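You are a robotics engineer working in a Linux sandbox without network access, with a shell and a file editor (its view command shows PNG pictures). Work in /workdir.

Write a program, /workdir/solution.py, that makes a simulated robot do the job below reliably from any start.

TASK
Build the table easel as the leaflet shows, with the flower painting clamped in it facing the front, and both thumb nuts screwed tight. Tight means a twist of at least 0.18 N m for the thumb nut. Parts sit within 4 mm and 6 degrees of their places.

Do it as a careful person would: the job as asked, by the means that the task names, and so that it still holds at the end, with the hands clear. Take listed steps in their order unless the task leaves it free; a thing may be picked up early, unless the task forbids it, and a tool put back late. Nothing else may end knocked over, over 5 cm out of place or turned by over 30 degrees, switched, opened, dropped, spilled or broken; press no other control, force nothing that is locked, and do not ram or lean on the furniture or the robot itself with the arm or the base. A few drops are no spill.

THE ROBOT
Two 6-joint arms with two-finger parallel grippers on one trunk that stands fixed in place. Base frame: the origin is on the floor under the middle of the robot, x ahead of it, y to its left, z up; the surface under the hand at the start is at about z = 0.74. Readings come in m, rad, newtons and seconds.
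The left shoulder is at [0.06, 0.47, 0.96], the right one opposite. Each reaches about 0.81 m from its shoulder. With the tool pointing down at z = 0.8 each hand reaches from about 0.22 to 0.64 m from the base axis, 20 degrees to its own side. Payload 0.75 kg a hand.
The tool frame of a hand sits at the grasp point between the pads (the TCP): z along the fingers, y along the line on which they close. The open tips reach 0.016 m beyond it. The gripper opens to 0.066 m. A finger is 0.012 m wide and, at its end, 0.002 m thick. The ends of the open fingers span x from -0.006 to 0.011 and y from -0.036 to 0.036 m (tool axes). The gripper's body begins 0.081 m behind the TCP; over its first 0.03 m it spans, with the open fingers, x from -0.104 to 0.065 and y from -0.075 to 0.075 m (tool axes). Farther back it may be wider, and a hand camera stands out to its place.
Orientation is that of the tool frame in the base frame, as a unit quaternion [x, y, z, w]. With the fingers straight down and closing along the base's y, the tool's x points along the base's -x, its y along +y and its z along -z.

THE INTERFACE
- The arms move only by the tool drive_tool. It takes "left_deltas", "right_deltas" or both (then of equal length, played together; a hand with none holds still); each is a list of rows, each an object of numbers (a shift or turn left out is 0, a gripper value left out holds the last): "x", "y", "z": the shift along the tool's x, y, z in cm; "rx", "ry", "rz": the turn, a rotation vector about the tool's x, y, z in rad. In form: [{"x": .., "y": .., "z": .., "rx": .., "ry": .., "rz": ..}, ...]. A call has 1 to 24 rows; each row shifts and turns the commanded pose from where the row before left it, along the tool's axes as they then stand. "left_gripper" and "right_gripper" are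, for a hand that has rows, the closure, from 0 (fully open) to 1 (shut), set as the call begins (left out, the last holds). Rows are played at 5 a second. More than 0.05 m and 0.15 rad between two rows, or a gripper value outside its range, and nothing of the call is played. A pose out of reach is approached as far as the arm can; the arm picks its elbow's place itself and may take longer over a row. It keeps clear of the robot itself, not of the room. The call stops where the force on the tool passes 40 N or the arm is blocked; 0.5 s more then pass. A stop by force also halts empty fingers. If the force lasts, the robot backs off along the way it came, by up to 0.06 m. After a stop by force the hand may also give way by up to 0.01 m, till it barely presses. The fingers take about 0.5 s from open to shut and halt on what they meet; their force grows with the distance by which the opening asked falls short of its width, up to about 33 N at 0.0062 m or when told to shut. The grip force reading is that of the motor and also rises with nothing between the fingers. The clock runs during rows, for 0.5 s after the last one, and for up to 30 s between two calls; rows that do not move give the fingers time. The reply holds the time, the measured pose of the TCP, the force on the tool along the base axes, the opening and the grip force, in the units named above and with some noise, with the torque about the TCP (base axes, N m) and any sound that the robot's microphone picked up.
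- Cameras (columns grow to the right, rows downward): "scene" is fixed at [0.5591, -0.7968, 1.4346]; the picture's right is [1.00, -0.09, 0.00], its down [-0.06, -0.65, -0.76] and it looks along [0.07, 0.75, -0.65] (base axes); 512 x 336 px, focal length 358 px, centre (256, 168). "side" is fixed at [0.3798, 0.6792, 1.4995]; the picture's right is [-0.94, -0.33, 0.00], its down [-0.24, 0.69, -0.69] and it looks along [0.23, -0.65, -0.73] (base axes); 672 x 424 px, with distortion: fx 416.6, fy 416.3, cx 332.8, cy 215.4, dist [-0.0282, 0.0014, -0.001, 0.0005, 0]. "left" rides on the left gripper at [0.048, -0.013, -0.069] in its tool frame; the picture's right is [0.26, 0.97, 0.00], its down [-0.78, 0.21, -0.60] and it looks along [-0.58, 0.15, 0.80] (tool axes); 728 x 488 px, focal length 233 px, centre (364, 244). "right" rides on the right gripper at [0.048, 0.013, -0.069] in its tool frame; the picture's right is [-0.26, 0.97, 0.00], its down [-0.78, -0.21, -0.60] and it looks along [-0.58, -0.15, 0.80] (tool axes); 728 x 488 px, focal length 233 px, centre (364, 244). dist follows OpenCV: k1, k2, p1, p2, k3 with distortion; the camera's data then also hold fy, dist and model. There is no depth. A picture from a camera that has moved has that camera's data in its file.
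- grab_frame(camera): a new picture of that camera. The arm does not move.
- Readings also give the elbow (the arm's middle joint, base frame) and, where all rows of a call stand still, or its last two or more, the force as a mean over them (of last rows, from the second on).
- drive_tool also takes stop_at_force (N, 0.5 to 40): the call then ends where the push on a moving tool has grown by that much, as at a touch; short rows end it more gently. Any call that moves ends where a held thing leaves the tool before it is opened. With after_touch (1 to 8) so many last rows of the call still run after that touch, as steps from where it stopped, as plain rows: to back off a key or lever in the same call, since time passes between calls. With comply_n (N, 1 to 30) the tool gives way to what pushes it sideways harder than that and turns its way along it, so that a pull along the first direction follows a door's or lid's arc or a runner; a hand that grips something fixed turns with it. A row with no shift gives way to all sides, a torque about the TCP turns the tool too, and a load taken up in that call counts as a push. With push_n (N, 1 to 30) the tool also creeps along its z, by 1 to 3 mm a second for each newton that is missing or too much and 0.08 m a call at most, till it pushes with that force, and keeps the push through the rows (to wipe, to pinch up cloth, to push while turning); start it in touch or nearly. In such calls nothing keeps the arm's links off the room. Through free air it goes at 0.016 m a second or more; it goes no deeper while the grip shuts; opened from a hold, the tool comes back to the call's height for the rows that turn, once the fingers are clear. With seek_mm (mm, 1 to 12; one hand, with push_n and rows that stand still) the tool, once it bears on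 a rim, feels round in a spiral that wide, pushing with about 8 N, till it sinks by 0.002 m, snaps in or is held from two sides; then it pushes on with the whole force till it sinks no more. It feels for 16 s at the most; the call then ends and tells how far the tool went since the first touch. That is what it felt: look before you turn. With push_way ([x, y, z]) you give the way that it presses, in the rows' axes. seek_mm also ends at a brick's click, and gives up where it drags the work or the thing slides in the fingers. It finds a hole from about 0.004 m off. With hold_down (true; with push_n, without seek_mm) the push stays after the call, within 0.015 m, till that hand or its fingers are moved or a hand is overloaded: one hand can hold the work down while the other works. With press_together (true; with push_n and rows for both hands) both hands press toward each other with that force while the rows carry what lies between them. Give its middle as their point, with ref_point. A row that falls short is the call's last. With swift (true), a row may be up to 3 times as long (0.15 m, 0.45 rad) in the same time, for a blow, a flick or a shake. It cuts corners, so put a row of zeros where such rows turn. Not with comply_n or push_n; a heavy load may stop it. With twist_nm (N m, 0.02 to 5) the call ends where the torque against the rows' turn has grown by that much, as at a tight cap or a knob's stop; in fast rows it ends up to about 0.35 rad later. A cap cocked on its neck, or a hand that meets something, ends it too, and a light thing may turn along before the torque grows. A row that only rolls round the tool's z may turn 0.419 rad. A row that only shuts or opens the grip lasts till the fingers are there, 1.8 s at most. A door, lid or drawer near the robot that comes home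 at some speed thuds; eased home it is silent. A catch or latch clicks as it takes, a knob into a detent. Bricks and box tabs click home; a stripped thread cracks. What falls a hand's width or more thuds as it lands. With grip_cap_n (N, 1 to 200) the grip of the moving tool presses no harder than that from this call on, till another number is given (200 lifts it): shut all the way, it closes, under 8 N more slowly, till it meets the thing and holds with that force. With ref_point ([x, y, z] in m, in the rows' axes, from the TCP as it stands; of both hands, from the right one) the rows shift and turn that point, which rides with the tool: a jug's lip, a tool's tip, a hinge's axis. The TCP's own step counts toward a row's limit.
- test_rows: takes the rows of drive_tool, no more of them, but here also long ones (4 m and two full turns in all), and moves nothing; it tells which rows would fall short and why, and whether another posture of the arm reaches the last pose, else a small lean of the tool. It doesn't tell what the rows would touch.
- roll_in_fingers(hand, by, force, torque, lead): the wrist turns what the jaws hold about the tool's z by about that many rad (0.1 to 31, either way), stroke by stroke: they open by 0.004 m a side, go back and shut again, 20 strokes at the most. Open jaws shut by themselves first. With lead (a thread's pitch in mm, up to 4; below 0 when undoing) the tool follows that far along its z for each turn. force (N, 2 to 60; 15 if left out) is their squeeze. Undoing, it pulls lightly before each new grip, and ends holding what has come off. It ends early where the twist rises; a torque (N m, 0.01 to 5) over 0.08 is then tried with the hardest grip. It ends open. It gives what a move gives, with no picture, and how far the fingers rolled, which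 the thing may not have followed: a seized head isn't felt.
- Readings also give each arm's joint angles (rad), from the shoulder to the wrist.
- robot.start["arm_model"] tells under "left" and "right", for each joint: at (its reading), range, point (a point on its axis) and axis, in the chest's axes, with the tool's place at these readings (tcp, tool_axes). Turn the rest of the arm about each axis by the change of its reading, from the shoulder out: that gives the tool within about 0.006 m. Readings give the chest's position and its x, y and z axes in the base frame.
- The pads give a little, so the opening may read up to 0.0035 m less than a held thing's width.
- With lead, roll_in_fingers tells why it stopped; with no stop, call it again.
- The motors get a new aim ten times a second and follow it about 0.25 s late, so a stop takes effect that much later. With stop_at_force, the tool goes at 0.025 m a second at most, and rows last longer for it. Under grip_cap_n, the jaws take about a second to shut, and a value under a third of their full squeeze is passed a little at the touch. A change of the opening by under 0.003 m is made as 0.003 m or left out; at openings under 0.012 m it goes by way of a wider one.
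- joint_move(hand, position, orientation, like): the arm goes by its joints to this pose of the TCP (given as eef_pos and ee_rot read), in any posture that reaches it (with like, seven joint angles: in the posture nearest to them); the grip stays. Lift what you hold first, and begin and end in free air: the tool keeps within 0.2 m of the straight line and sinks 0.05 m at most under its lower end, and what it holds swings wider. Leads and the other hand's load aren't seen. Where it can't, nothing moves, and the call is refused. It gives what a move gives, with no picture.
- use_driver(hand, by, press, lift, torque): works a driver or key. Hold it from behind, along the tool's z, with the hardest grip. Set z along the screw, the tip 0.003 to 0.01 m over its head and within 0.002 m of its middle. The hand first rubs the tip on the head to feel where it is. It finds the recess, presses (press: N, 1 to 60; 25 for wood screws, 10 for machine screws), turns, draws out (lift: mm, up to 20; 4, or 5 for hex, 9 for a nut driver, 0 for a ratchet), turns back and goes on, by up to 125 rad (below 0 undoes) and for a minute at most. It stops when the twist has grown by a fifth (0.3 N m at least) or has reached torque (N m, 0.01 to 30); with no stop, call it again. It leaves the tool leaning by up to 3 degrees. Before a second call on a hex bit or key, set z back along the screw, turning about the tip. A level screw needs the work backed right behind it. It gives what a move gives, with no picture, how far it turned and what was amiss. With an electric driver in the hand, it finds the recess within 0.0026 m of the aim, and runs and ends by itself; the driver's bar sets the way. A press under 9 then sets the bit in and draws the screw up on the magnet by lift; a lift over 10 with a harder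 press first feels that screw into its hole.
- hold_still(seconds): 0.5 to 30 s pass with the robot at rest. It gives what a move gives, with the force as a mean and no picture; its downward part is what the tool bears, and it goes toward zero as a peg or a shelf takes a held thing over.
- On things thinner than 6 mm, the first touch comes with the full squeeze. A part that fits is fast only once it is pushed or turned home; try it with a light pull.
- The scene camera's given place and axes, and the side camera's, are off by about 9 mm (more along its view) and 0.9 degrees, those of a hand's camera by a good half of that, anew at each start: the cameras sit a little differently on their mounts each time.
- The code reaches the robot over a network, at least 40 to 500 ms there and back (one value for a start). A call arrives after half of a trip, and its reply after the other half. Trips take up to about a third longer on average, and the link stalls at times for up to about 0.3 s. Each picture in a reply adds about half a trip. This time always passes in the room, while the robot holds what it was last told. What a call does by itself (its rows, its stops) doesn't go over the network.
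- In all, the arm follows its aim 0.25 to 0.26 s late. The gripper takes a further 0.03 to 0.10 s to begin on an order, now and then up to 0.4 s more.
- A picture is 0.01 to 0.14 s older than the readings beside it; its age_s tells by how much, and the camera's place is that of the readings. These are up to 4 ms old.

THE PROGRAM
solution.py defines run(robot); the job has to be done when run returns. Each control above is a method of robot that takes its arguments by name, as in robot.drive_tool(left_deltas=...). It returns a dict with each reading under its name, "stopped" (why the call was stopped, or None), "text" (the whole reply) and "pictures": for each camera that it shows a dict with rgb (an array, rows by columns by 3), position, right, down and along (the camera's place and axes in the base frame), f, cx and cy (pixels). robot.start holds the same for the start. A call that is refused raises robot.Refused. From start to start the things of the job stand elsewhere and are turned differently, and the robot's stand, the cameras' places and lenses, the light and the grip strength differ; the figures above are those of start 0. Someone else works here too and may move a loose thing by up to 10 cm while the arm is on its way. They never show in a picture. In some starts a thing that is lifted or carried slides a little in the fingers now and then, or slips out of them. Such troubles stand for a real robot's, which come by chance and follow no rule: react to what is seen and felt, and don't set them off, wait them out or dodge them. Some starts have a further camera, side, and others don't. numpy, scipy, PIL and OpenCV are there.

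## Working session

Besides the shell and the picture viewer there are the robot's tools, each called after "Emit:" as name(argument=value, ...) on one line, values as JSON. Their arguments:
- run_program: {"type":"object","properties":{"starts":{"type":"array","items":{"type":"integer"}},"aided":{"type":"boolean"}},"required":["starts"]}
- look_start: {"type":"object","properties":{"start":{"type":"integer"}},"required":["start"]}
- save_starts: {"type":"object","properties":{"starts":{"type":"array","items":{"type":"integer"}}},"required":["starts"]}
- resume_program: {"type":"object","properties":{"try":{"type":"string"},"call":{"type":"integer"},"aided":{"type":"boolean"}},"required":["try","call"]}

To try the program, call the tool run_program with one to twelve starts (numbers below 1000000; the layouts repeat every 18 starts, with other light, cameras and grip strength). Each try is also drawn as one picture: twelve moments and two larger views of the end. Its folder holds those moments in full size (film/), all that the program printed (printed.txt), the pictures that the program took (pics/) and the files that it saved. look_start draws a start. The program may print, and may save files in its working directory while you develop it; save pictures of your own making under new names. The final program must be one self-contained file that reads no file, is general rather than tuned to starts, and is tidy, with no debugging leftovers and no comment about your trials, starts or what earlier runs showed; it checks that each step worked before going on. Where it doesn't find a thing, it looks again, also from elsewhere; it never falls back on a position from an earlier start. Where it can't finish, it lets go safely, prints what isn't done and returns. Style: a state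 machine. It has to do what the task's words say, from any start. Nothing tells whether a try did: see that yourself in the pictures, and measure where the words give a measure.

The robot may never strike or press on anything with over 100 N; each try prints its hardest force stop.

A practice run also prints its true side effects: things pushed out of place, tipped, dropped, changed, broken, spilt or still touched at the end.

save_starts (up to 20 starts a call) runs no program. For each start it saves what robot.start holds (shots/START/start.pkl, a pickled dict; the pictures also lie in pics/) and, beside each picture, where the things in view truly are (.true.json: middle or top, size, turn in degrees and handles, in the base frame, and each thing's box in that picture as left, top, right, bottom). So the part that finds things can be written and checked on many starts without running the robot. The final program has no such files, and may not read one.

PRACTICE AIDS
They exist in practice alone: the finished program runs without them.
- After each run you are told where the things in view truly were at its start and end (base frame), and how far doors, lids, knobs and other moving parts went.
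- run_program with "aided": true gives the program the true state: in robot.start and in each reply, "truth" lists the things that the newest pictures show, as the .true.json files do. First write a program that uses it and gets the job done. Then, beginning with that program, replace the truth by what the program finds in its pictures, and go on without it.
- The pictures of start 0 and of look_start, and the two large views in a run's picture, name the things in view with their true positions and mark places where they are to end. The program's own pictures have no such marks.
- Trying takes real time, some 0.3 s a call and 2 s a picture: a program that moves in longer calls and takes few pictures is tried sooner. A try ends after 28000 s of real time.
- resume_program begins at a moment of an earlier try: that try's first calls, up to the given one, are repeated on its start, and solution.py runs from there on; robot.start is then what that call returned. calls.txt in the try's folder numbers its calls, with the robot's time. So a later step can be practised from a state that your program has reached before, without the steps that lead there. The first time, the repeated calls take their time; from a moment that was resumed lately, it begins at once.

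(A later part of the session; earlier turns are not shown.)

```bash
cd /workdir && cat src/h_look.py src/i_plan.py
```

```text
# ---------------------------------------------------------------- looking

def square(middle, half):
    return middle + half * np.array([[0, 0, 0], [1, 1, 0], [1, -1, 0], [-1, 1, 0], [-1, -1, 0]])


class Eyes:
    """Takes the hand cameras to where they see something."""

    def __init__(self, robot):
        self.robot, self.world = robot, World()
        self.arms = self.left, self.right = [Arm(side, robot, self.world) for side in ('left', 'right')]
        self.left.other, self.right.other = self.right, self.left
        self.dice = np.random.default_rng(0)

    def vantages(self, arm, points, distance, toward, spread, cost=None, room=20 * MM, but=(), floor=0.0):
        """Joint angles from which the camera sees points past its fingers, the best first."""
        points, count, dice = np.atleast_2d(points), 4000, self.dice
        ways = unit(unit(toward) + spread * dice.normal(size=(count, 3)) * dice.random((count, 1)))
        across = unit(np.cross(ways, dice.normal(size=(count, 3))))
        spots = about(0, -dice.uniform(0.2, 0.6, count)) @ about(1, dice.normal(0, 0.12, count))
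        ranges = distance * dice.uniform(0.9, 1.4, count)
        cameras = np.tile(np.eye(4), (count, 1, 1))
        cameras[:, :3, :3] = np.stack([across, np.cross(-ways, across), -ways], axis=-1) @ spots
        cameras[:, :3, 3] = points.mean(0) + ways * ranges[:, None]
        tools = cameras @ inv(arm.mount)
        Q, margin = arm.chain.solve(tools)
        lens = arm.lens
        pixels = lens.project((points - cameras[:, None, :3, 3]) @ cameras[:, :3, :3])[0]
        fingers = cover(lens, [(b.T, s) for b in arm.gripper(inv(arm.mount))[:2] for s in b.shape.solids], 21)
        hidden = ~lens.inside(pixels, 25) | (sample(fingers.astype(np.uint8), pixels) > 0)
        costs = (1 - ways @ unit(toward)) * 3 / max(spread, 0.3) + 2 * ranges / distance + 4 * hidden.mean(1)
        costs += 0.25 * np.linalg.norm((Q - arm.q) * [1.5, 1.5, 1.5, 1, 1, 0.6], axis=1) if cost is None else cost(Q)
        order = [k for k in np.argsort(costs) if margin[k] > 0.08 and tools[k, 2, 3] > floor]
        bodies = [b for b in self.world.known() + arm.other.gripper(arm.other.T) if b not in but]
        for k in order[:400]:
            sight = points - cameras[k, :3, 3]
            free = cast(bodies, cameras[k, :3, 3], unit(sight))[0] > np.linalg.norm(sight, axis=1) - 10 * MM
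            if free.mean() > 0.74 and arm.clearance(Q[k])[0] >= room:
                yield Q[k]

    def look(self, arm, *wishes, **more):
        """A view from the best vantage that has a free way to it, or None."""
        for q in islice(self.vantages(arm, *wishes, **more), 3):
            corners = arm.route(q)
            if corners:
                arm.travel(q, corners)
                return arm.view()
        return None

    def park(self, arm):
        """Take an arm out of the other one's way, with an empty hand wide open."""
        if norm(arm.rest - arm.q) > 0.1:
            arm.travel(arm.rest)
        if not arm.held and arm.opening < FULL_OPENING - 5 * MM:
            arm.set_jaws(FULL_OPENING)

    def varied_views(self, arm, point, distance, count, earlier=(), floor=0.0):
        """Views of a point from postures as unlike each other as can be."""
        views = list(earlier)
        for _ in range(count):
            taken = np.array([v.reading for v in views] + [arm.reading])

            def sameness(Q):
                return -2.0 * np.minimum(cdist(Q * [2, 2, 2, 1, 1, 0.7], taken * [2, 2, 2, 1, 1, 0.7]).min(1), 1.6)

            toward = Z + 0.6 * unit((arm.chain.shoulder - point) * [1, 1, 0])
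            view = self.look(arm, square(point, 0.08), distance, toward, 0.8, sameness, but=[self.world.base],
                             floor=floor)
            views += [view] if view else []
        return views[len(earlier):]

    def update(self, views):
        for view in views:
            view.T = view.arm.chain.tool(view.reading + view.arm.offset) @ view.arm.mount
            view.riders, view.gain = view.arm.gripper(inv(view.arm.mount))[:2], view.arm.gain
            view.__dict__.pop('image', None)

    def sight_base(self, view, doubt):
        """The camera's pose in the base's frame, with its spread, or None."""
        base, rest = self.world.base, self.world.base.T
        hunt([view], Slack([base], doubt, view.T), [base])
        slack = Slack([base], (15, 5), view.T)
        share, points = fit([view], [base], [slack], self.world.known(), (12, 8, 6, 4, 3, 2))[base]
        seen, base.T = inv(base.T) @ view.T, rest
        return (view, seen, slack.spread) if share > 0.6 and points > 60 else None

    def calibrate(self):
        """Find the base, and from it and the fingers where the cameras and the hands truly are."""
        base, views, mounts = self.world.base, [], {}
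        for arm in self.arms:
            self.park(arm)
        for middle in ([0.52, 0, TABLE_Z], [0.55, 0.15, TABLE_Z], [0.55, -0.15, TABLE_Z]):
            for arm in self.arms:
                views += self.varied_views(arm, np.array(middle), 0.32, 3, floor=TABLE_Z + 0.2)
                self.park(arm)
                own = [v for v in views if v.arm is arm]
                arm.gain = white_balance(own)
                self.update(own)
                mounts[arm] = fit_mount(arm, own)
                arm.mount = mounts[arm][0]
            self.update(views)
            if any(search(base, [view], self.world, around(np.array(middle), 0.4)) for view in views[::-1]):
                break
        else:
            raise Trouble('the base is nowhere in view')
        self.world.lay(base, base.middle()[:2], about(2, heading(base.T[:3, 0])))
        for doubt in ((6, 2.5), (3, 0.8), None, (2, 0.5)):
            if doubt is None:
                for arm in self.arms:
                    views += self.varied_views(arm, base.middle(), 0.24, 3, [v for v in views if v.arm is arm],
                                               floor=TABLE_Z + 0.15)
                    self.park(arm)
                continue
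            sightings = [s for s in (self.sight_base(view, doubt) for view in views) if s]
            errors = calibrate(self.arms, mounts, sightings, base)
            self.update(views)
        for arm in self.arms:
            if sum(s[0].arm is arm and error < 6 for s, error in zip(sightings, errors)) < 3:
                raise Trouble(f'the {arm.side} camera\'s views of the base do not agree')
        return views

    def nearest(self, point):
        return min(self.arms, key=lambda arm: norm(arm.chain.shoulder - point))

    def look_down(self, arm, point, half, distance, count=2, floor=0.075, but=()):
        """Views of a patch from above, from different sides."""
        back = unit((arm.chain.shoulder - point) * [1, 1, 0])
        aside = self.dice.uniform(0.6, 1.3) * self.dice.choice([-1, 1])
        views = [self.look(arm, square(point, half), distance, Z + 0.6 * about(2, angle) @ back, 0.3, but=but,
                           floor=TABLE_Z + floor) for angle in (aside, -aside, 0)[:count]]
        return [view for view in views if view]

    def account(self, views, margin):
        """Search the views for what is missing, within a margin of the kit and of where it last was."""
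        world, painting, board = self.world, self.world.painting, self.world.boards[1]
        reach = np.min([np.linalg.norm(AREA - arm.chain.shoulder[:2], axis=-1) for arm in self.arms], axis=0) < 0.72
        for part in [p for p in world.parts[1:] if p.T is None]:
            large = part.last is None and (part is painting or part in world.boards)
            area = around(np.vstack([world.worktop()] + [part.last] * (part.last is not None)), 0.35 if large else margin)
            least = 0.35 if part in world.boards else 0.5 if margin < 0.06 else 0.6
            if not search(part, views, world, reach & area, part.T, least) and large:
                return
            if part is painting and part.T is not None:
                if painted(part, -1, views, world) is False or painted(part, 1, views, world):
                    part.T = part.T @ turn(Z, np.pi)
                if large and board.T is None:
                    board.T = part.T @ inv(IN_HOLDER)

    def sight_easel(self, view):
        """Fit the easel in a view, from where it was and after a wider search. Gives the share of its edges found."""
        world, results = self.world, []
        for doubt in (0, 2, 4):
            if doubt:
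                hunt([view], world.easel_slacks(doubt)[0], world.known())
            shares = fit([view], world.easel(), world.easel_slacks(2), world.known(), (7, 5, 3, 2, 2))
            results.append((overall(shares), [p.T for p in world.easel()]))
            if results[-1][0] > 0.75:
                break
        log('sight', [round(float(r[0]), 2) for r in results])  # dev
        share, poses = max(results, key=lambda r: r[0])
        for part, T in zip(world.easel(), poses):
            part.T = T
        return share

    def find_easel(self, arm):
        """Look at the base and set the easel's pose. Gives how far that has changed, as a step in the room."""
        world, base, before = self.world, self.world.base, self.world.base.T
        for attempt in range(3):
            spot = apply(before, [-0.02, 0, 0.03])
            toward = Z - before[:3, 0] * 0.8 + 0.4 * unit(arm.chain.shoulder - spot) + 0.2 * self.dice.normal(size=3)
            view = self.look(arm, square(spot, 0.07), 0.22 + 0.05 * attempt, toward, 0.3, but=world.easel(),
                             floor=TABLE_Z + 0.13)
            for wide in (False, True) if view else ():
                if wide:
                    base.T = None
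                    world.rebuild()
                    if not search(base, [view], world, around(spot, 0.15)):
                        continue
                    world.lay(base, base.middle()[:2], about(2, heading(base.T[:3, 0])))
                    world.rebuild()
                if self.sight_easel(view) > 0.5:
                    log('easel', mm(base.T), mm(inv(before) @ base.T))  # dev
                    return base.T @ inv(before)
            base.T = before
            world.rebuild()
        raise Trouble('the base is not to be seen')


# ---------------------------------------------------------------- planning grasps

HEAD = np.array([-23, 0, 67]) * MM  # the face of a stop pin's head, in the upright's frame
HOVER, LIFT, NOTCH = 6 * MM, 30 * MM, 7.5 * DEG


class Grasp:
    """A tool pose T in a part's frame, with the width that it spans and how poor a hold it gives.

    Fingers that come at a lean turn the part as they shut; seated is the tool's pose after that.
    """

    def __init__(self, seated, width, cost=0.0, lean=0.0):
        self.seated, self.width, self.cost, self.lean = seated, width, cost + abs(lean) / 2, lean
        self.T = seated @ pose(PADS) @ turn(X, lean * DEG) @ pose(-PADS)


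def grasps(part, leans=(0,)):
    out = []
    for point, closing, width, cost in part.grips:
        for y in (closing, -closing):
            for angle in np.arange(0, 360, 7.5) * DEG:
                z = rot(y * angle) @ np.roll(closing, 1)
                R = np.column_stack([np.cross(y, z), y, z])
                out += [Grasp(pose(np.array(point) * MM - R @ PADS, R), width * MM, cost, lean) for lean in leans]
    return out


def line(T, shift, step=12 * MM):
    """Poses from T to T moved by shift."""
    count = int(norm(shift) / step) + 2
    return np.array([shifted(T, shift * k) for k in np.linspace(0, 1, count)])


def awkwardness(arm, tools, fine=True):
    """The cost of ways (rows of tool poses): an arm is clumsy near its limits, stretched, or with a straight wrist.

    For fine work a stretched arm is worse still, as it sways.
    """
    Q, margin = arm.chain.solve(tools)
    cost = 3 * ramp(margin, 0.08, 0) ** 2 + 12 * ramp(margin, 0.01, -0.04)
    cost += 2 * ramp(Q[..., 2], 1.1, 0.5) ** 2 + 7 * fine * ramp(Q[..., 2], 0.75, 0.5) + ramp(Q[..., 4], 0.6, 0.2) ** 2
    lowest = (tools[..., 2, :3] @ HOUSING_BALLS[:, :3].T - HOUSING_BALLS[:, 3]).min(-1) + tools[..., 2, 3]
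    fair = (margin.min(-1) > -0.04) & (lowest.min(-1) > TABLE_Z) & (np.abs(np.diff(Q, axis=-2)).max((-1, -2)) < 1.2)
    return np.where(fair, cost.max(-1), np.inf)


def cramp(room):
    return np.inf if room < -2 * MM else 3 * ramp(room, 8 * MM, 1 * MM) ** 2 + 12 * ramp(room, 2.5 * MM, -2 * MM)


def way_out(arm, T, opening, ignore=(), length=35 * MM):
    """The shift that takes the open hand off T with the most room, and that room."""
    best, back = (None, -np.inf), -T[:3, 2]
    for way in (back, unit(back + Z), Z):
        Q, margin = arm.chain.solve(line(T, way * length, 7 * MM))
        if margin.min() > min(margin[0], 0) - 0.03:
            room = arm.clearance(Q, opening, ignore, load=False, other=False, enough=9 * MM).min()
            if room > best[1] + 0.5 * MM:
                best = way * length, room
            if room > 8 * MM or room < -4 * MM and way is back and arm.clearance(Q[0], opening, ignore, False, False) < 0:
                break
    return best


def gape(grasp):
    return min(grasp.width + 16 * MM, FULL_OPENING)


def ways_to(arm, part, path, holds, fine=True):
    """For each grasp and each turn that leaves the part alike: the tool's way along the part's path, and its cost."""
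    tools = np.array(path)[None, None] @ part.alike[None, :, None] @ np.array(holds)[:, None, None]
    return tools, awkwardness(arm, tools, fine)


def roomiest(arm, part, grasp, tools, costs, resting):
    """The cheapest of some ways with room for the hand; each way begins where the hand is open. Cost and number."""
    best, ignore = (np.inf, None), () if resting else [part]
    opening = gape(grasp) if resting else min(grasp.width + 8 * MM, FULL_OPENING)
    for k in np.argsort(costs)[:18]:
        if costs[k] >= best[0]:
            break
        room = way_out(arm, tools[k, 0], opening, ignore)[1]
        if room > -2 * MM:
            Q = arm.chain.solve(tools[k, 1:])[0]
            room = min(room, arm.clearance(Q, grasp.width, [part], False, False, 9 * MM).min())
        best = min(best, (costs[k] + cramp(room), k), key=lambda b: b[0])
    return best


def plan(arms, part, path, leans=(0,), extra=lambda arm, tools: 0):
    """The best arm and grasp to take a part from where it lies along a path (listed from its end), or None."""
    holds, options, best = grasps(part, leans), [], (np.inf, None)
    for arm in arms:
        picks = ways_to(arm, part, line(part.T, Z * LIFT, LIFT), [g.T for g in holds], False)
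        places = ways_to(arm, part, path, [g.seated for g in holds])
        costs = places[1] + extra(arm, places[0])
        for k, grasp in enumerate(holds):
            options.append((grasp.cost + picks[1][k].min() + costs[k].min(), arm, grasp,
                            picks[0][k], picks[1][k], places[0][k], costs[k]))
    for bound, arm, grasp, pick_tools, pick_costs, place_tools, place_costs in sorted(options, key=lambda o: o[0]):
        if bound >= best[0]:
            break
        cost, pick = roomiest(arm, part, grasp, pick_tools, pick_costs, True)
        if cost + grasp.cost + place_costs.min() < best[0]:
            more, place = roomiest(arm, part, grasp, place_tools, place_costs, False)
            if grasp.cost + cost + more < best[0]:
                best = grasp.cost + cost + more, (arm, grasp, pick, place)
    return best


def resting_places(world, part, dice):
    """Poses at which the part would lie level and free, on the boards or on the table between them."""
    inside = around(world.worktop(), 5 * MM)
    eye = world.worktop().mean(0) + 30 * Z
    rays = unit(np.c_[AREA[inside], np.full(inside.sum(), TABLE_Z)] - eye)
    heights = np.zeros(inside.shape, np.float32)
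    others = [p for p in world.known() if p is not part]
    heights[inside] = np.maximum(eye[2] + rays[:, 2] * cast(others, eye, rays)[0], TABLE_Z)
    corners = apply(part.rests[0], part.shape.corners)
    foot, half = np.r_[(corners.min(0) + corners.max(0))[:2] / 2, corners[:, 2].min()], np.ptp(corners, axis=0)[:2] / 2
    places = []
    for yaw in heading(world.home[:3, 0]) + np.arange(0, 360, 7.5) * DEG:
        out = footprint(half, yaw, 8 * MM).max(-1)
        core = footprint(np.minimum(half, 0.7 * half.max() + 8 * MM), yaw, 8 * MM).max(-1)
        top = cv2.dilate(heights, (out < 7 * MM).astype(np.uint8))
        bottom = cv2.erode(heights, (core < 4 * MM).astype(np.uint8))
        cells = np.argwhere((top - bottom < 2.5 * MM) & (np.abs(top - TABLE_Z) < 12 * MM))
        for i, j in dice.permutation(cells)[:12]:
            spot = np.r_[AREA[i, j], (top[i, j] + bottom[i, j]) / 2]
            places.append(pose(spot, about(2, yaw)) @ pose(-foot) @ part.rests[0])
    return np.array(places).reshape(-1, 4, 4)


def costs_at(places, arm, part, grasp):
    tools = places[:, None] @ part.alike @ grasp.seated
    return awkwardness(arm, np.stack([tools, tools + pose(Z * LIFT) - np.eye(4)], axis=2)).min(1)


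def linking_costs(places, arms, part, path, resting, leans=(0,)):
    """For each resting place, about what it costs to move the part between there and a path with one grasp."""
    holds, least = grasps(part, leans), np.full(len(places), np.inf)
    for arm in arms:
        tools, costs = ways_to(arm, part, path, [g.T for g in holds], not resting)
        order = [k for k in np.argsort(costs.min(1)) if costs[k].min() < np.inf]
        for k in order[::len(order) // 120 + 1]:
            cost = holds[k].cost + roomiest(arm, part, holds[k], tools[k], costs[k], resting)[0]
            if cost < np.inf:
                least = np.minimum(least, cost + costs_at(places, arm, part, holds[k]))
    return least


def sweep(arm, nut, hold):
    """The longest stroke with which a hand can turn a nut clockwise: tool poses in the nut's frame."""
    middle = heading(nut.T[:3, 3] - arm.chain.shoulder) - heading((nut.T @ hold)[:3, 2])
    stroke = np.array([turn(Z, middle - a) @ hold for a in np.arange(-16, 17) * NOTCH])
    tools = nut.T @ stroke
    Q = arm.chain.solve(tools)[0]
    good = awkwardness(arm, np.stack([tools[:-1], tools[1:]], axis=1)) < 2
    good &= np.abs(np.diff(Q, axis=0)).max(1) < 0.4
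    if good.any():
        good[good] = arm.clearance(Q[1:][good], 42 * MM, [nut], False, False, 9 * MM) > 2.5 * MM
    first, last = max(np.flatnonzero(np.diff(np.r_[0, good, 0])).reshape(-1, 2), key=np.ptp, default=(0, 0))
    return stroke[first:last + 1]


def pokes():
    """Poses of a shut hand whose foremost corner bears on a pin's head, in the upright's frame, and their costs."""
    tip, poses, costs = np.array([(x, y, 16) for x in (-1.2, 8.5) for y in (-1.8, 1.8)]) * MM, [], []
    for yaw, pitch, roll in np.mgrid[-27:28:9, 2:19:4, -90:91:15].reshape(3, -1).T * DEG:
        R = about(2, yaw) @ about(1, pitch) @ about(0, roll) @ np.column_stack([-Z, Y, X])
        ends = tip @ R.T
        foremost = ends[ends[:, 0] > ends[:, 0].max() - 0.3 * MM].mean(0)
        for low in (0, 1.2, 2.4):
            poses.append(pose(HEAD - Z * low * MM - foremost, R))
            costs.append(0.5 * low + 3 * abs(yaw))
    return np.array(poses), np.array(costs)
```

```bash
cd /workdir && cat src/j_hands.py src/m_job.py
```

```text
# ---------------------------------------------------------------- taking and placing

class Hands(Eyes):
    """Grasps parts and brings them home, with the other hand's camera as a second eye."""

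    def reach(self, arm, part, grasp, doubt):
        """Bring the open hand round a part, looking on the way."""
        out = way_out(arm, part.T @ grasp.T, gape(grasp))[0]
        arm.set_jaws(gape(grasp))
        arm.travel(arm.chain.solve(shifted(part.T @ grasp.T, out))[0])
        for share, sigma in ((0.5, (3, 3, 1.2, 1, 1, doubt)), (0.0, (1.5, 1.5, 0.8, 0.7, 0.7, 1))):
            before = part.middle()  # dev
            view = arm.view()
            match = confirm(part, view, self.world, sigma)
            log('reach', part.name, round(match, 2), (part.middle() - before) / MM, gap(shifted(part.T @ grasp.T, out * (1 if share else 0.5)), arm.T) / UNITS)  # dev
            snap('reach', [view], self.world, 2, at=part.T @ grasp.T @ [*PADS, 1], half=150)  # dev
            if match < 0.4:
                raise Trouble(f'the {part.name} is no longer where it was')
            goal = shifted(part.T @ grasp.T, out * share)
            arm.slide(goal, 6 * MM)
            arm.settle(goal, (1.5, 1.5) if share else (1.2, 0.8, 1.0, 1.5, 1.5, 1.5))
        log('at grasp', gap(goal, arm.T) / UNITS)  # dev

    def shut(self, arm, part, grasp, **options):
        arm.set_jaws(0, 6, **options)
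        log('shut', arm.opening / MM, self.robot.last[arm.side + '_grip_force'])  # dev
        if not -5 * MM < arm.opening - grasp.width < (4 + abs(grasp.lean) / 2) * MM:
            raise Trouble(f'the fingers shut to {arm.opening / MM:.0f} mm on the {part.name}')
        arm.hold(part)

    def in_fingers(self, arm, doubt=1.0):
        """The slack of a held part: the fingers centre it between them, but it may slide and swing there."""
        pads, part = arm.T @ pose(PADS), arm.held
        spot = apply(inv(part.T), pads[:3, 3])
        if len(part.alike) > 2:
            across, middle = unit(part.T[:3, :3].T @ pads[:3, 1] * [1, 1, 0]), np.zeros(3)
        else:
            across, middle = self.grasp.seated[:3, 1], apply(self.grasp.seated, PADS)
        centred = pose(spot + across * ((middle - spot) @ across), part.T[:3, :3].T @ pads[:3, :3])
        centred[:3, :3] = rot(np.cross(centred[:3, 1], across)) @ centred[:3, :3]
        return Slack([part], (doubt, 0.3, doubt, 1.2, 2 * doubt, 1.0), pads, pads @ inv(centred))

    def find_in_fingers(self, arm, views):
        """Fit the held part where it was, and where a wide search puts it; keep the clearly better of the two."""
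        part, known, results = arm.held, self.world.known(), []
        margin = 0.04 if len(views) > 1 and not self.side else 0.12
        for doubt, enough in ((1, 1 - 2 * margin), (4, 0.5), (10, 0)):
            if doubt > 1:
                part.T = results[0][1]
                hunt(views, self.in_fingers(arm, doubt), known)
            share, points = fit(views, [part], [self.in_fingers(arm, 1)] + jitter(views, 1), known)[part]
            results.append((share - margin * len(results), part.T))
            if max(r[0] for r in results) > enough:
                break
        before = arm.grip  # dev
        share, part.T = max(results, key=lambda r: r[0])
        arm.hold(part)
        log('hold', [round(float(r[0]), 2) for r in results], points, mm(pose(-PADS) @ arm.grip @ inv(before) @ pose(PADS)))  # dev
        return share

    def firm(self, arm):
        """Whether the finger tips still bear well within the held part's outline."""
        shape, tips = arm.held.shape, np.array([apply(T, PADS) for T in (inv(arm.grip), self.grasp.seated)])
        now, meant = np.minimum(tips - shape.low, shape.high - tips)[:, np.abs(arm.grip[1, :3]) < 0.8].min(1)
        return now > 0.3 * meant

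    def let_go(self, arm, part, extra=8 * MM):
        arm.hold(None)
        arm.set_jaws(min(arm.opening + extra, FULL_OPENING), grip_cap_n=NO_CAP)
        out = way_out(arm, arm.T, arm.opening, [part])[0]
        arm.slide(shifted(arm.T, Z * 30 * MM if out is None else out), 5 * MM)

    def watch(self, arm, views, doubt=1.0, unsure=None):
        """Fit the easel and the held part in pictures, this hand's first. Gives the share of each one's edges found."""
        part, world = arm.held, self.world
        slacks = world.easel_slacks(doubt, unsure) + [Slack([v], (2, 0.4)) for v in views[1:]]
        slacks += [self.in_fingers(arm, doubt)] if part else []
        shares = fit(views, world.easel() + [part] * bool(part), slacks, world.known(), (7, 5, 3, 2, 2))
        if part:
            wanted = 0.45 * (len(part.alike) <= 2) if doubt <= 1 else 0.6 if self.side else 0.9
            if shares[part][0] < wanted:
                shares[part] = self.find_in_fingers(arm, views), shares[part][1]
        arm.hold(part)
        return shares

    def locate(self, part, views):
        """Fit a built part with little trust in its place. Gives how well it matches, and its error in mm and degrees."""
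        share, points = self.watch(views[0].arm, views, 1.0, part)[part]
        error = gap(inv(self.world.place(part, part.side, part.out)) @ part.T @ inv(part.twist), np.eye(4))
        error[2] += part.out
        match = share * min(1, 0.3 + filled(part, views, self.world))
        log('locate', part.name, part.side, match, points, error / UNITS)  # dev
        return match, error / UNITS * [1, 1, 1, 1, 1, len(part.alike) <= 2]

    def second_eye(self, arm, point, axis):
        """Take the other hand's camera to see a point from across this hand's line of sight."""
        other = arm.other
        sight = unit((arm.T @ arm.mount)[:3, 3] - point)
        home = unit((other.chain.shoulder - point) * [1, 1, 0])
        across = unit(np.cross(axis, sight))
        across *= np.sign(across @ home)
        toward = unit(across + 0.7 * home + 0.5 * axis + 0.25 * Z)
        points = point + 4 * MM * np.array([[0, 0, 0], across, -across, axis, 3 * axis])
        return any(self.look(other, points, distance, toward, spread, but=[arm.held], floor=TABLE_Z + 0.07)
                   for distance, spread in ((0.13, 0.6), (0.18, 0.7), (0.26, 0.8)))


# ---------------------------------------------------------------- states: the job as a whole

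class Job(Fastening):
    """The state machine. A state that meets trouble is followed by recover, and too much of it by give_up."""

    def __init__(self, robot):
        super().__init__(robot)
        world = self.world
        self.steps = [(world.uprights, 1), (world.uprights, -1), (world.pins, 1), (world.pins, -1), ([world.ledge], 0),
                      ([world.painting], 0), ([world.clamp], 0), ([world.rail], 0), (world.nuts, 1), (world.nuts, -1)]
        self.state, self.failed, self.arm, self.part, self.side = 'survey', None, self.left, None, 0
        self.troubles = self.setbacks = self.lost = self.draws = self.pokes = self.all_pokes = 0
        self.views, self.sought, self.tight = [], [], []
        self.engaged = self.second = self.stopover = self.inspected = False
        self.twist, self.aside, self.counter = np.eye(4), np.eye(4), np.zeros(3)

    def step(self):
        try:
            self.state = getattr(self, self.state)()
        except Exception as trouble:
            print(f'{self.state}: {trouble}')
            log('TROUBLE', trouble if isinstance(trouble, Trouble) else traceback.format_exc())  # dev
            self.failed, self.troubles, self.setbacks = self.state, self.troubles + 1, self.setbacks + 1
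            self.state = 'recover' if self.troubles < 9 and self.setbacks < 30 else 'give_up'

    def survey(self):
        world, views = self.world, self.calibrate()
        for arm in self.arms:
            side = np.sign(arm.chain.shoulder[1])
            spot = square(world.base.T[:3, 3] + [-0.04, 0.28 * side, 0], 0.13)
            for toward in ([-0.35, 0.45 * side, 1], [-0.35, -0.35 * side, 1], [-0.7, 0, 1]):
                views.append(self.look(arm, spot, 0.3, toward, 0.2, floor=TABLE_Z + 0.17))
            self.park(arm)
        world.home, self.views = world.base.T, [view for view in views if view]
        self.account(self.views, 0.04)
        log('found', ' '.join('%s%d' % (p.name[:2], 100 * p.worth if p.T is not None else 0) for p in world.parts))  # dev
        return 'choose'

    def seek(self):
        """Look for what is missing where the cameras have looked least, farther and farther off."""
        world, self.lost = self.world, self.lost + 1
        part = next(p for p in world.parts if p.T is None)
        if self.lost > 20:
            print(f'The {part.name} is nowhere to be found.')
            return 'give_up'
        margin = 0.04 if self.lost < 4 and part.last is None else 0.14
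        if part.last is not None and self.lost < 5:
            area = around(part.last, 0.02 + 0.03 * self.lost)
        else:
            area = around(world.worktop(), margin if world.boards[0].T is not None else 0.3)
        twins = [p.middle() for p in world.known() if p.name == part.name and not p.built]
        likely = [part.last] * (part.last is not None) + twins + [world.home[:3, 3]]
        spots = [p for p in part.hunches if all(norm((p - done)[:2]) > 0.04 for done in self.sought)]
        table = (AREA[..., 0] > world.home[0, 3] - 0.18) & (AREA[..., 0] < 0.7)
        spot = spots[0] if spots and self.lost % 3 else blind_spot(self.views, area & table, likely[0])
        self.sought.append(spot)
        arm, tall = self.nearest(spot), world.painting.T is None
        self.park(arm.other)
        views = self.look_down(arm, spot, 0.07, 0.27 if tall else 0.2, 2, 0.16 if tall else 0.1)
        for other in world.known():
            loose = other not in world.easel() + world.boards and not other.lodged
            if loose and self.failed and sum(shown(view, other, world) > 0.8 for view in views) > 1:
                if judge(other, views, world, (3, 3, 2, 2, 2, 2)) < 0.35:
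                    other.lose()
        self.views = views + self.views[:24]
        self.account(self.views, margin)
        log('seek', part.name, spot / MM, ' '.join('%s%d' % (p.name[:2], 100 * p.worth if p.T is not None else 0) for p in world.parts if not p.built))  # dev
        snap('seek', views, world)  # dev
        return 'choose'

    def stand(self):
        """Where the base is to stand: nearer and turned toward the right arm, as far as the other things allow."""
        world, centre = self.world, pose((BASE.low + BASE.high) / 2)
        home, options = world.home @ centre, []
        wanted = np.clip(([0.52, 0.02, 0] - home[:3, 3]) * [1, 0.4, 0], [-0.038, -0.022, 0], [0, 0.022, 0])
        for x, y, angle in np.mgrid[-40:1:5, -36:37:4, 22:-1:-2].reshape(3, -1).T:
            if np.hypot(x, y) <= 40:
                shift = np.array([x, y, 0]) * MM
                options.append((norm((shift - wanted) * [1, 0.5, 0]) / (8 * MM) + (22 - angle) / 4,
                                nudged(home, np.r_[shift, 0, 0, angle * DEG]) @ inv(centre)))
        room = min(6 * MM, world.room(world.base, world.base.T))
        for _, goal in sorted(options, key=lambda o: o[0]):
            if all(world.room(world.base, nudged(world.base.T, gap(goal, world.base.T) * k)) >= room for k in (1, 0.6, 0.3)):
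                return goal
        return world.home

    def base_astray(self, limits=(45 * MM, 27 * DEG)):
        centre = pose((BASE.low + BASE.high) / 2)
        d = gap(self.world.base.T @ centre, self.world.home @ centre)
        return norm(d[:2]) > limits[0] or abs(d[5]) > limits[1]

    def best_drag(self, goal):
        """The cost, arm and grasp with which the base is best slid to a goal."""
        base, options, best = self.world.base, [], (np.inf, None, None)
        path, holds = [nudged(base.T, gap(goal, base.T) * k) for k in np.linspace(0, 1, 5)], grasps(base, base.leans)
        for arm in self.arms:
            tools, costs = ways_to(arm, base, path, [g.T for g in holds], False)
            for k, grasp in enumerate(holds):
                fault = abs(grasp.T[2, 2] + 0.7) + abs(grasp.lean) / 6 + 0.3 * self.troubles * self.dice.random()
                options.append((fault + costs[k, 0], fault, arm, grasp, tools[k], costs[k]))
        for bound, fault, arm, grasp, tools, costs in sorted(options, key=lambda o: o[0]):
            if bound < best[0]:
                best = min(best, (fault + roomiest(arm, base, grasp, tools, costs, True)[0], arm, grasp), key=lambda b: b[0])
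        return best

    def draw_base(self):
        """Slide the base a little way over the table, so that both arms reach all of the easel."""
        world, base, stand, options = self.world, self.world.base, self.stand(), []
        for share in (1, 0.5, 0):
            goal = nudged(base.T, gap(stand, base.T) * [1, 1, 1, 1, 1, share])
            cost, arm, grasp = self.best_drag(goal)
            options.append((cost + 6 * (1 - share), goal, arm, grasp))
        cost, goal, arm, self.grasp = min(options, key=lambda o: o[0])
        if cost == np.inf:
            raise Trouble('no hand can take hold of the base')
        log('drag', arm.side, mm(self.grasp.T), mm(inv(world.home) @ goal))  # dev
        self.arm, self.part = arm, base
        self.park(arm.other)
        self.reach(arm, base, self.grasp, 1)
        self.shut(arm, base, self.grasp)
        lead = np.zeros(6)
        for stage in range(7):
            d = gap(goal, base.T) * [1, 1, 0, 0, 0, 1]
            if norm(d[:2]) < 3 * MM and abs(d[5]) < 1.5 * DEG:
                break
            lead[:2] += 0.5 * d[:2] * (stage > 0) * min(1, 8 * MM / norm(d[:2]))
            arm.slide(nudged(base.T, np.repeat([0.8, 0.6], 3) * d + lead) @ inv(arm.grip), 4 * MM, False, base.T[:3, 3])
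            log('dragged', mm(inv(world.home) @ base.T))  # dev
        arm.follow([arm.q], False)
        world.rebuild()
        self.let_go(arm, base, 20 * MM)
        self.find_easel(arm)
        d = gap(stand, base.T)
        self.draws += 1 if self.draws or norm(d[:2]) < 8 * MM and abs(d[5]) < 4 * DEG else 0.5
        self.park(arm)
        return 'choose'

    def choose(self):
        """Decide what comes next."""
        world = self.world
        if any(p.T is None for p in world.parts):
            return 'seek'
        if self.draws < 1 or self.draws < 5 and self.base_astray():
            return 'draw_base'
        loose = [nut for nut in world.nuts if nut.built and nut not in self.tight]
        due = self.pins_due(0.5) if self.part in world.pins or self.pins_due() else []
        due = self.pins_due(0.35) if self.inspected else due
        if due or loose:
            self.part = (due + loose)[0]
            return 'see_pin' if due else 'grip_nut'
        if not self.steps:
            return 'finish' if self.inspected else 'inspect'
        parts, self.side = self.steps[0]
        parts = [p for p in parts if p.lodged] or [p for p in parts if not p.built]
        cost, best, self.part = min(((*self.direct_plan(p), p) for p in parts), key=lambda p: p[0])
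        self.arm = best[0] if best else self.nearest(self.part.middle())
        if not self.part.sure:
            return 'spot'
        other = self.stopover_plan(self.part) if cost > 4 and not self.part.lodged else (np.inf, None)
        self.stopover = other[0] + 3 < cost
        if min(cost, other[0]) == np.inf:
            self.part.sure = False
            raise Trouble(f'no arm can bring the {self.part.name} to its place')
        self.arm, self.grasp, pick, _ = other[1] if self.stopover else best
        self.part.T = self.part.T @ self.part.alike[pick]
        log('plan', self.part.name, self.arm.side, cost, other[0], self.grasp.lean, apply(self.grasp.T, PADS) / MM, (self.part.T @ self.grasp.T)[:3, :3].T.ravel())  # dev
        return 'take'

    def inspect(self):
        """A last look at the whole easel. The pins are seen to after it."""
        views = self.face(self.world.painting)
        for part in [p for p in self.world.easel()[1:] if p not in self.world.pins]:
            match, error = self.locate(part, views)
            if match > 0.45 and np.any(np.abs(error) > [4, 4, 4, 6, 6, 6]):
                print(f'The {part.name} is not quite in its place.')
        snap('inspect', views, self.world)  # dev
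        for pin in self.world.pins:
            pin.seen = -np.inf
        self.inspected = True
        return 'choose'

    def finish(self):
        for arm in self.arms:
            self.park(arm)
        print('The easel is built and both thumb nuts are tight.')
        return None

    def recover(self):
        """Get the hand free, and learn what the trouble has changed."""
        world, arm, part, held = self.world, self.arm, self.part, self.arm.held
        for each in self.arms:
            each.claim = []
        if world.home is None:
            return 'survey'
        if held and held is not world.base and arm.opening >= 0.6 * arm.span:
            if self.engaged and self.failed == 'recover':
                return 'release'
            if self.engaged:
                self.withdraw()
            if self.failed in ('align', 'enter', 'insert') and self.troubles % 2 and self.firm(arm):
                self.park(arm)
                self.note_easel(arm.other)
                return 'carry'
            return 'set_down'
        self.views, self.sought, self.lost = [], [], 0
        if held or arm.clearance(arm.q, other=False)[0] < 15 * MM:
            self.let_go(arm, part, 12 * MM if held or arm.opening > 5 * MM or not part.built else 0)
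        if self.engaged:
            return 'check'
        if held and held is not world.base:
            held.lose()
        if self.failed not in ('spot', 'take', 'seek', 'choose'):
            self.park(arm.other)
            self.note_easel(arm)
        return 'choose'

    def give_up(self):
        """Put down what is held, clear the hands and say what is left."""
        def unload():
            if self.arm.held and self.arm.held is not self.world.base and not self.engaged:
                self.set_down()

        for action in (unload, lambda: self.let_go(self.arm, self.part), lambda: self.park(self.arm),
                       lambda: self.park(self.arm.other)):
            try:
                action()
            except Exception as trouble:
                print(f'give_up: {trouble}')
        left = [f'place the {parts[0].name}' for parts, _ in self.steps] + ['tighten a thumb nut'] * (2 - len(self.tight))
        print('Not done:', ', '.join(left or ['the last check']))
        return None


def run(robot):
    job = Job(robot)
    while job.state:
        job.step()
```

```bash
cd /workdir && cat src/k_place.py
```

```text
# ---------------------------------------------------------------- states: from the table to the easel

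SEARCH = (0, 0, 1.2, -1.2, 1.2j, -1.2j, 1.2 + 1.2j, -1.2 - 1.2j, 1.2 - 1.2j, -1.2 + 1.2j, 2.4, -2.4)  # in gates


class Placing(Hands):
    """States that work on self.part with self.arm; each names the state that follows."""

    def way_in(self, part, side):
        """The part's poses from home to where it hovers, clear of everything."""
        length = part.out if part.lodged else part.fit.way + HOVER + 10 * MM
        return [self.world.place(part, side, out) for out in np.linspace(part.fit.seat, length, int(length / 0.02) + 2)]

    def mouths(self, part):
        """Where the part first meets the easel."""
        points = [(0, 0, 0)] if self.side else [(0, y * MM, 0) for y in (-SPAN, SPAN)]
        return apply(self.world.place(part, self.side, part.fit.mouth), points)

    def blindness(self, part):
        """A cost for ways on which the hand's own camera misses the mouths, or sees only the head of a pin.

        After trouble, chance varies the choice.
        """
        hover = self.way_in(part, self.side)[-1]

        def cost(arm, tools):
            cameras = tools[:, :, -1] @ arm.mount
            end_on = ramp(unit(cameras[..., :3, 3] - hover[:3, 3]) @ hover[:3, 2], np.cos(23 * DEG), np.cos(12 * DEG))
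            local = (self.mouths(part) - cameras[..., None, :3, 3]) @ cameras[..., :3, :3]
            pixels, depth = arm.lens.project(local)
            unseen = 1 - np.mean(arm.lens.inside(pixels, 20) & (depth > 0), axis=-1)
            chance = 0.7 * self.troubles * self.dice.random((len(tools), 1))
            return 1.5 * unseen + 2 * end_on * (part in self.world.pins) + chance
        return cost

    def direct_plan(self, part):
        for leans in ((0,), part.leans):
            cost, best = plan(self.arms, part, self.way_in(part, self.side), leans, self.blindness(part))
            if cost < 5 or len(part.leans) == 1:
                break
        return cost, best

    def stopovers(self, part):
        """Places to put the part down, and about what it costs to bring it home from each."""
        places = resting_places(self.world, part, np.random.default_rng(self.troubles))
        places = np.vstack([places, [part.origin]]) if part is self.arm.held else places
        return places, linking_costs(places, self.arms, part, self.way_in(part, self.side), False)

    def stopover_plan(self, part):
        """A plan to move the part to a place from which one grasp brings it home."""
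        places, onward = self.stopovers(part)
        hither = linking_costs(places, self.arms, part, line(part.T, Z * LIFT, LIFT), True, part.leans)
        best = np.inf, None
        for k in np.argsort(onward + hither)[:6]:
            if onward[k] + hither[k] < best[0] - 1:
                cost, option = plan(self.arms, part, line(places[k], Z * LIFT, LIFT), part.leans)
                best = min(best, (cost + onward[k], option), key=lambda b: b[0])
        return best

    def spot(self):
        """Look at the part from nearby before going for it."""
        part, radius = self.part, self.part.radius()
        self.park(self.arm.other)
        views = self.look_down(self.arm, part.middle(), 0.5 * radius, 0.12 + radius, 2, but=[part])
        part.last, before = part.middle(), part.T
        part.sure = search(part, views, self.world, around(part.last, 0.03), part.T, 0.5)
        log('spot', part.name, part.worth, part.sure and (part.middle() - part.last) / MM, part.sure and np.arccos(np.clip(part.T[:3, 2] @ before[:3, 2], -1, 1)) / DEG)  # dev
        snap('spot', views, self.world, 2, at=part.last, half=100 if radius < 0.05 else 200)  # dev
        self.views = views
        return 'choose'

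    def take(self):
        arm, part = self.arm, self.part
        part.sure = False
        self.park(arm.other)
        self.reach(arm, part, self.grasp, 2)
        self.shut(arm, part, self.grasp, grip_cap_n=10 if self.grasp.lean else NO_CAP)
        if part.lodged:
            home = self.world.place(part, self.side, part.out)
            self.twist = max(part.alike, key=lambda twist: np.trace(inv(home @ twist) @ part.T))
            part.lodged, self.engaged, self.second, self.aside = False, True, False, np.eye(4)
            return 'insert'
        part.origin = part.T
        arm.slide(shifted(arm.T, Z * LIFT), 4 * MM)
        if self.grasp.lean:
            arm.set_jaws(0, grip_cap_n=NO_CAP)
            part.T = part.T @ self.grasp.T @ inv(self.grasp.seated)
            arm.hold(None)
            arm.hold(part)
        if len(part.alike) <= 2:
            views = [arm.view()]
            if self.find_in_fingers(arm, views) < 0.4:
                toward = unit(arm.other.chain.shoulder - part.middle()) + 0.6 * Z
                view = self.look(arm.other, part.corners(), 0.28, toward, 0.6, but=[part], floor=TABLE_Z + 0.1)
                self.find_in_fingers(arm, views + [view] * bool(view))
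                snap('held', views + [view] * bool(view), self.world, 2)  # dev
            self.check_hold()
        higher = arm.straight(arm.T, shifted(arm.T, Z * LIFT), 6 * MM)
        if higher is not None and arm.clearance(arm.q, other=False, swing=SWING / 2)[0] < 3 * MM:
            arm.follow(higher)
        return 'set_down' if self.stopover else 'carry'

    def check_hold(self):
        if not self.firm(self.arm):
            raise Trouble(f'the {self.part.name} has slid to the very tips of the fingers')

    def set_down(self):
        """Put the held part where a new grasp can bring it home. If it droops, what it is put on may level it."""
        arm, part, options = self.arm, self.part, []
        places, onward = self.stopovers(part)
        now = inv(arm.grip)
        for T in (now, pose(apply(now, PADS), self.grasp.seated[:3, :3]) @ pose(-PADS)):
            held, droop = Grasp(T, arm.opening), norm(gap(T, now)[3:]) * 2 * part.radius()
            costs = costs_at(places, arm, part, held) + np.minimum(onward, 20) + droop / LIFT
            options += [(costs[k], places[k], held, droop) for k in np.argsort(costs)[:40]]
        for _, place, held, droop in sorted(options, key=lambda o: o[0]):
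            tools, costs = ways_to(arm, part, line(place, Z * (LIFT + droop), 10 * MM), [held.T])
            twist = roomiest(arm, part, held, tools[0], costs[0], False)[1]
            if twist is not None:
                break
        else:
            raise Trouble(f'there is no place to put the {part.name} down')
        log('set down', part.name, mm(place), _, droop / MM)  # dev
        self.park(arm.other)
        arm.travel(arm.chain.solve(tools[0, twist, -1])[0])
        arm.grip, goal = inv(held.T), tools[0, twist, 0]
        arm.slide(shifted(goal, Z * 4 * MM), 5 * MM)
        arm.settle(shifted(goal, Z * 4 * MM), (2, 1.5))
        arm.slide(shifted(goal, -Z * 1.5 * MM), 2 * MM, False)
        self.let_go(arm, part)
        return 'choose'

    def carry(self):
        arm, part, world = self.arm, self.part, self.world
        self.park(arm.other)
        view, before = arm.other.view(), world.base.T
        match = refit(world.base, [view], world, (4, 4, 2, 0.5, 0.5, 2), True) if shown(view, world.base, world) > 0.5 else 1
        log('glance', match, (world.base.T - before)[:3, 3] / MM)  # dev
        moved, world.base.T = norm((world.base.T - before)[:2, 3]) > 10 * MM, before
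        if match < 0.4 or moved:
            self.note_easel(arm.other)
            self.park(arm.other)
        held = Grasp(inv(arm.grip), arm.opening)
        tools, costs = ways_to(arm, part, self.way_in(part, self.side), [held.T])
        cost, k = roomiest(arm, part, held, tools[0], (costs + self.blindness(part)(arm, tools))[0], False)
        if k is None:
            raise Trouble(f'the {part.name} cannot be brought home as it lies in the fingers')
        self.twist, self.aside = part.alike[k], np.eye(4)
        log('carry', cost, k, arm.chain.solve(tools[0, k, -1])[0] / DEG)  # dev
        outs = part.fit.way + HOVER + np.arange(10, 61, 10) * MM
        Q, margin = arm.chain.solve(np.array([self.tool_for(out) for out in outs]))
        room = arm.clearance(Q, other=False, enough=12 * MM, swing=SWING)
        Q = Q[:1 + np.cumprod((margin[1:] > 0.03) & (np.diff(room) > -0.2 * MM) & (room[:-1] < 12 * MM)).sum()]
        log('raised', len(Q))  # dev
        arm.travel(Q[-1])
        arm.claim = list(arm.chain.solve(tools[0, k])[0]) + list(Q[1::2])
        mouth = min(self.mouths(part), key=lambda p: norm(p - arm.other.chain.shoulder))
        self.second = self.second_eye(arm, mouth, world.place(part, self.side)[:3, 2])
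        arm.claim = []
        return 'align'

    def note_easel(self, arm):
        """Find the easel anew. If it has jumped, someone else has moved it, and its home has gone along."""
        step = self.find_easel(arm)
        if norm(self.world.base.T[:3, 3] - apply(inv(step), self.world.base.T[:3, 3])) > 20 * MM:
            self.world.home = step @ self.world.home

    def tool_for(self, out):
        return self.world.place(self.part, self.side, out) @ self.aside @ self.twist @ inv(self.arm.grip)

    def offset(self):
        """How far the held part is from its line, and how far out along it, in the axes of its place."""
        home = self.world.place(self.part, self.side) @ self.twist
        out = (self.part.T[:3, 3] - home[:3, 3]) @ home[:3, 2]
        there = self.world.place(self.part, self.side, out) @ self.aside
        d = gap(inv(there) @ self.part.T @ inv(self.twist), np.eye(4))
        d[2] = out
        return d

    def both_views(self):
        return [self.arm.view()] + ([self.arm.other.view()] if self.second else [])

    def see(self, doubt=1.0):
        views = self.both_views()
        shares = self.watch(self.arm, views, doubt)
        log('see', self.offset() / UNITS, ' '.join('%s%d/%d' % (b.name[:2], 100 * s, n) for b, (s, n) in shares.items() if n), round(self.arm.opening / MM, 1))  # dev
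        snap('see', views, self.world, 3, at=self.part.T[:3, 3] if self.side else self.mouths(self.part).mean(0), half=110 if self.side else 240)  # dev
        if shares.pop(self.part)[0] < 0.15:
            raise Trouble(f'the {self.part.name} does not show in the fingers')
        if overall(shares) < 0.3:
            raise Trouble('the easel is not where it was')
        return self.offset()

    def advance(self, step, free=False):
        """One short step along the way in. The joints stay loaded, which keeps the next step true.

        A soft arm that meets resistance veers off its line, so the step after such a one is aimed against that.
        """
        arm, before = self.arm, self.offset()[2]
        self.counter = capped(self.counter, 0 if free else abs(step) / 2)
        arm.follow([arm.chain.solve(shifted(self.tool_for(before - step), self.counter))[0]], False, ease=False)
        d = self.offset()
        if not arm.halt and (free or (before - d[2]) / step > 0.7):
            arm.lead.learn(*arm.lesson)
            self.counter = self.counter / 2
        else:
            veer = self.world.place(self.part, self.side)[:3, :2] @ d[:2]
            self.counter = self.counter - (veer - capped(veer, 0.6 * MM))
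        log('  in', round((before - step) / MM, 1), d / UNITS, self.arm.force, self.counter / MM)  # dev
        return d

    def align(self):
        hover = self.part.fit.way + HOVER
        if self.see(2.0)[2] > hover + 15 * MM:
            self.arm.slide(self.tool_for(hover + 5 * MM))
        self.check_hold()
        for _ in range(3):
            self.arm.settle(self.tool_for(hover), (1.5, 1.5, 2, 1, 1, 1.5), self.world.place(self.part, self.side, hover))
            if norm((self.offset() - self.see(1.5))[:3]) < 0.7 * MM:
                break
        return 'enter'

    def run_up(self):
        """Come up to the mouth in short steps. Says whether the run ends on the line."""
        fit, d = self.part.fit, self.offset()
        for _ in range(30):
            if d[2] > fit.mouth + 1.7 * MM:
                d = self.advance(np.clip((d[2] - fit.mouth) / 3, 2 * MM, 6 * MM), True)
        return norm(d[:2]) < fit.gate

    def push_in(self):
        """Push on from the mouth. Says whether the part is seen to be in, and square."""
        fit, push, stalls, out = self.part.fit, 2 * MM, 0, self.offset()[2]
        for _ in range(12):
            before, out = out, self.advance(push)[2]
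            stalls = stalls + 1 if before - out < 0.4 * MM and push >= min(fit.push, 6 * MM) else 0
            push = min(push + 2 * MM * (before - out < push / 2), fit.push)
            if out < fit.mouth - fit.depth - 0.5 * MM or stalls > 1:
                break
        d = self.see()
        return d[2] < fit.mouth - fit.depth + 0.5 * MM and (self.side or abs(d[3]) < 2.5 * DEG)

    def enter(self):
        """Bring the part into the mouth. After a miss aim beside it, first along the second eye's line of sight."""
        part, eye, misses = self.part, self.arm.other.T @ self.arm.other.mount, 0
        sight = complex(*unit(apply(inv(self.world.place(part, self.side, part.fit.mouth)), eye[:3, 3])[:2]))
        self.engaged = True
        for run in range(30):
            if self.run_up():
                if self.push_in():
                    return 'insert'
                misses += 1
                if misses == len(SEARCH):
                    break
                aside = SEARCH[misses] * sight * part.fit.gate
                self.aside = pose([aside.real, aside.imag, 0])
            self.arm.slide(self.tool_for(part.fit.mouth + HOVER + 2 * MM), free=False)
            if run % 3 == 2:
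                self.see()
        raise Trouble(f'the {part.name} does not enter')

    def insert(self):
        """Push the guided part home. Where it binds, ease it back and rock it a little."""
        fit, left = self.part.fit, self.offset()[2] - self.part.fit.seat
        push, stalls, seen, binds = 3 * MM, 0, left, 0
        if self.part in self.world.pins:
            self.arm.set_jaws(0, grip_cap_n=6)  # a pin that is held hard binds in its hole
        for _ in range(150):
            before, left = left, self.advance(min(push, left + 3 * MM))[2] - fit.seat
            stalls = stalls + 1 if before - left < 0.4 * MM and (push >= fit.push or left < 2 * MM) else 0
            push = min(push + 2 * MM, fit.push if before - left < push / 2 else min(fit.push, 6 * MM))
            if seen - left > 13 * fit.depth or seen > 6 * MM > left or stalls == 2 and left > 2 * MM:
                seen = left = self.see()[2] - fit.seat
            if stalls > 2 and left > fit.near and binds < 4:
                self.advance(-3 * MM)
                rock = 1j ** binds * np.array([0.7 * MM, 1j * DEG])
                self.aside = pose([rock[0].real, rock[0].imag, 0], rot([rock[1].real, rock[1].imag, 0]))
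                push, stalls, binds, left = 3 * MM, 0, binds + 1, self.offset()[2] - fit.seat
            elif left < -1 * MM or stalls > 2:
                break
        self.arm.follow([self.arm.q], False)
        self.counter = np.zeros(3)
        if left > fit.near + 0.5 * MM:
            raise Trouble(f'the {self.part.name} sticks {left / MM:.0f} mm short of its place')
        return 'release'

    def withdraw(self):
        """Draw the held part back out along its way in."""
        fit, pull, self.aside = self.part.fit, 6 * MM, np.eye(4)
        out = self.see(2.0)[2]
        for _ in range(60):
            if out > fit.way + HOVER:
                self.engaged = False
                return
            before, out = out, self.advance(-pull)[2]
            pull = 6 * MM if out - before > 2 * MM else min(pull + 2 * MM, fit.push + 4 * MM)
        raise Trouble(f'the {self.part.name} does not come back out')

    def release(self):
        self.let_go(self.arm, self.part)
        return 'check'

    def check(self):
        """See whether the part has come home, has lodged on its way, or is gone."""
        part, world, self.engaged = self.part, self.world, False
        part.built, part.side, part.twist, part.out = True, self.side, self.twist, part.fit.seat
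        world.rebuild()

        def home():
            limits = [3, 3, part.fit.near / MM, 4, 4, 4]
            return match > 0.45 and np.all(np.abs(error - [0, 0, part.fit.seat / MM, 0, 0, 0]) < limits)

        views = self.both_views()
        match, error = self.locate(part, views)
        snap('check', views, world, 3, at=part.middle(), half=110 if self.side else 240)  # dev
        if not home() or part is world.painting:  # nothing guides the painting sideways, so it gets the better look
            world.rebuild()
            views, results = self.face(part), []
            for part.out in np.arange(part.fit.seat, part.fit.mouth + 1 * MM, 5 * MM):
                world.rebuild()
                results.append((*self.locate(part, views), part.T))
                if results[-1][0] > 0.7:
                    break
            match, error, part.T = max(results, key=lambda r: r[0])
            part.out = part.fit.seat
            snap('recheck', views, world, 2)  # dev
        if home():
            self.steps.pop(0)
            self.troubles, self.lost = 0, 0
        elif match > 0.45:
            part.built, part.lodged, part.sure, part.out = False, True, True, max(error[2] * MM, part.fit.seat + 1 * MM)
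        else:
            part.lose()
        self.park(self.arm.other)
        self.park(self.arm)
        if not home():
            raise Trouble(f'the {part.name} is not in its place')
        return 'choose'

    def face(self, part):
        """Views of a built part from the front left and the front right."""
        views, front = [], -self.world.base.T[:3, 0]
        for arm in sorted(self.arms, key=lambda arm: arm is not self.arm):
            self.park(arm.other)
            aside = self.world.base.T[:3, 1] * np.sign(arm.chain.shoulder[1])
            toward = front + 0.6 * aside + Z * (0.1 if part in self.world.pins else 0.6)
            spot = part.middle() + 0.008 * front
            views.append(self.look(arm, spot, 0.14 + part.radius(), toward, 0.4, but=[part], floor=TABLE_Z + 0.06))
        if not any(views):
            raise Trouble(f'no camera gets a view of the {part.name}')
        return [view for view in views if view]
```

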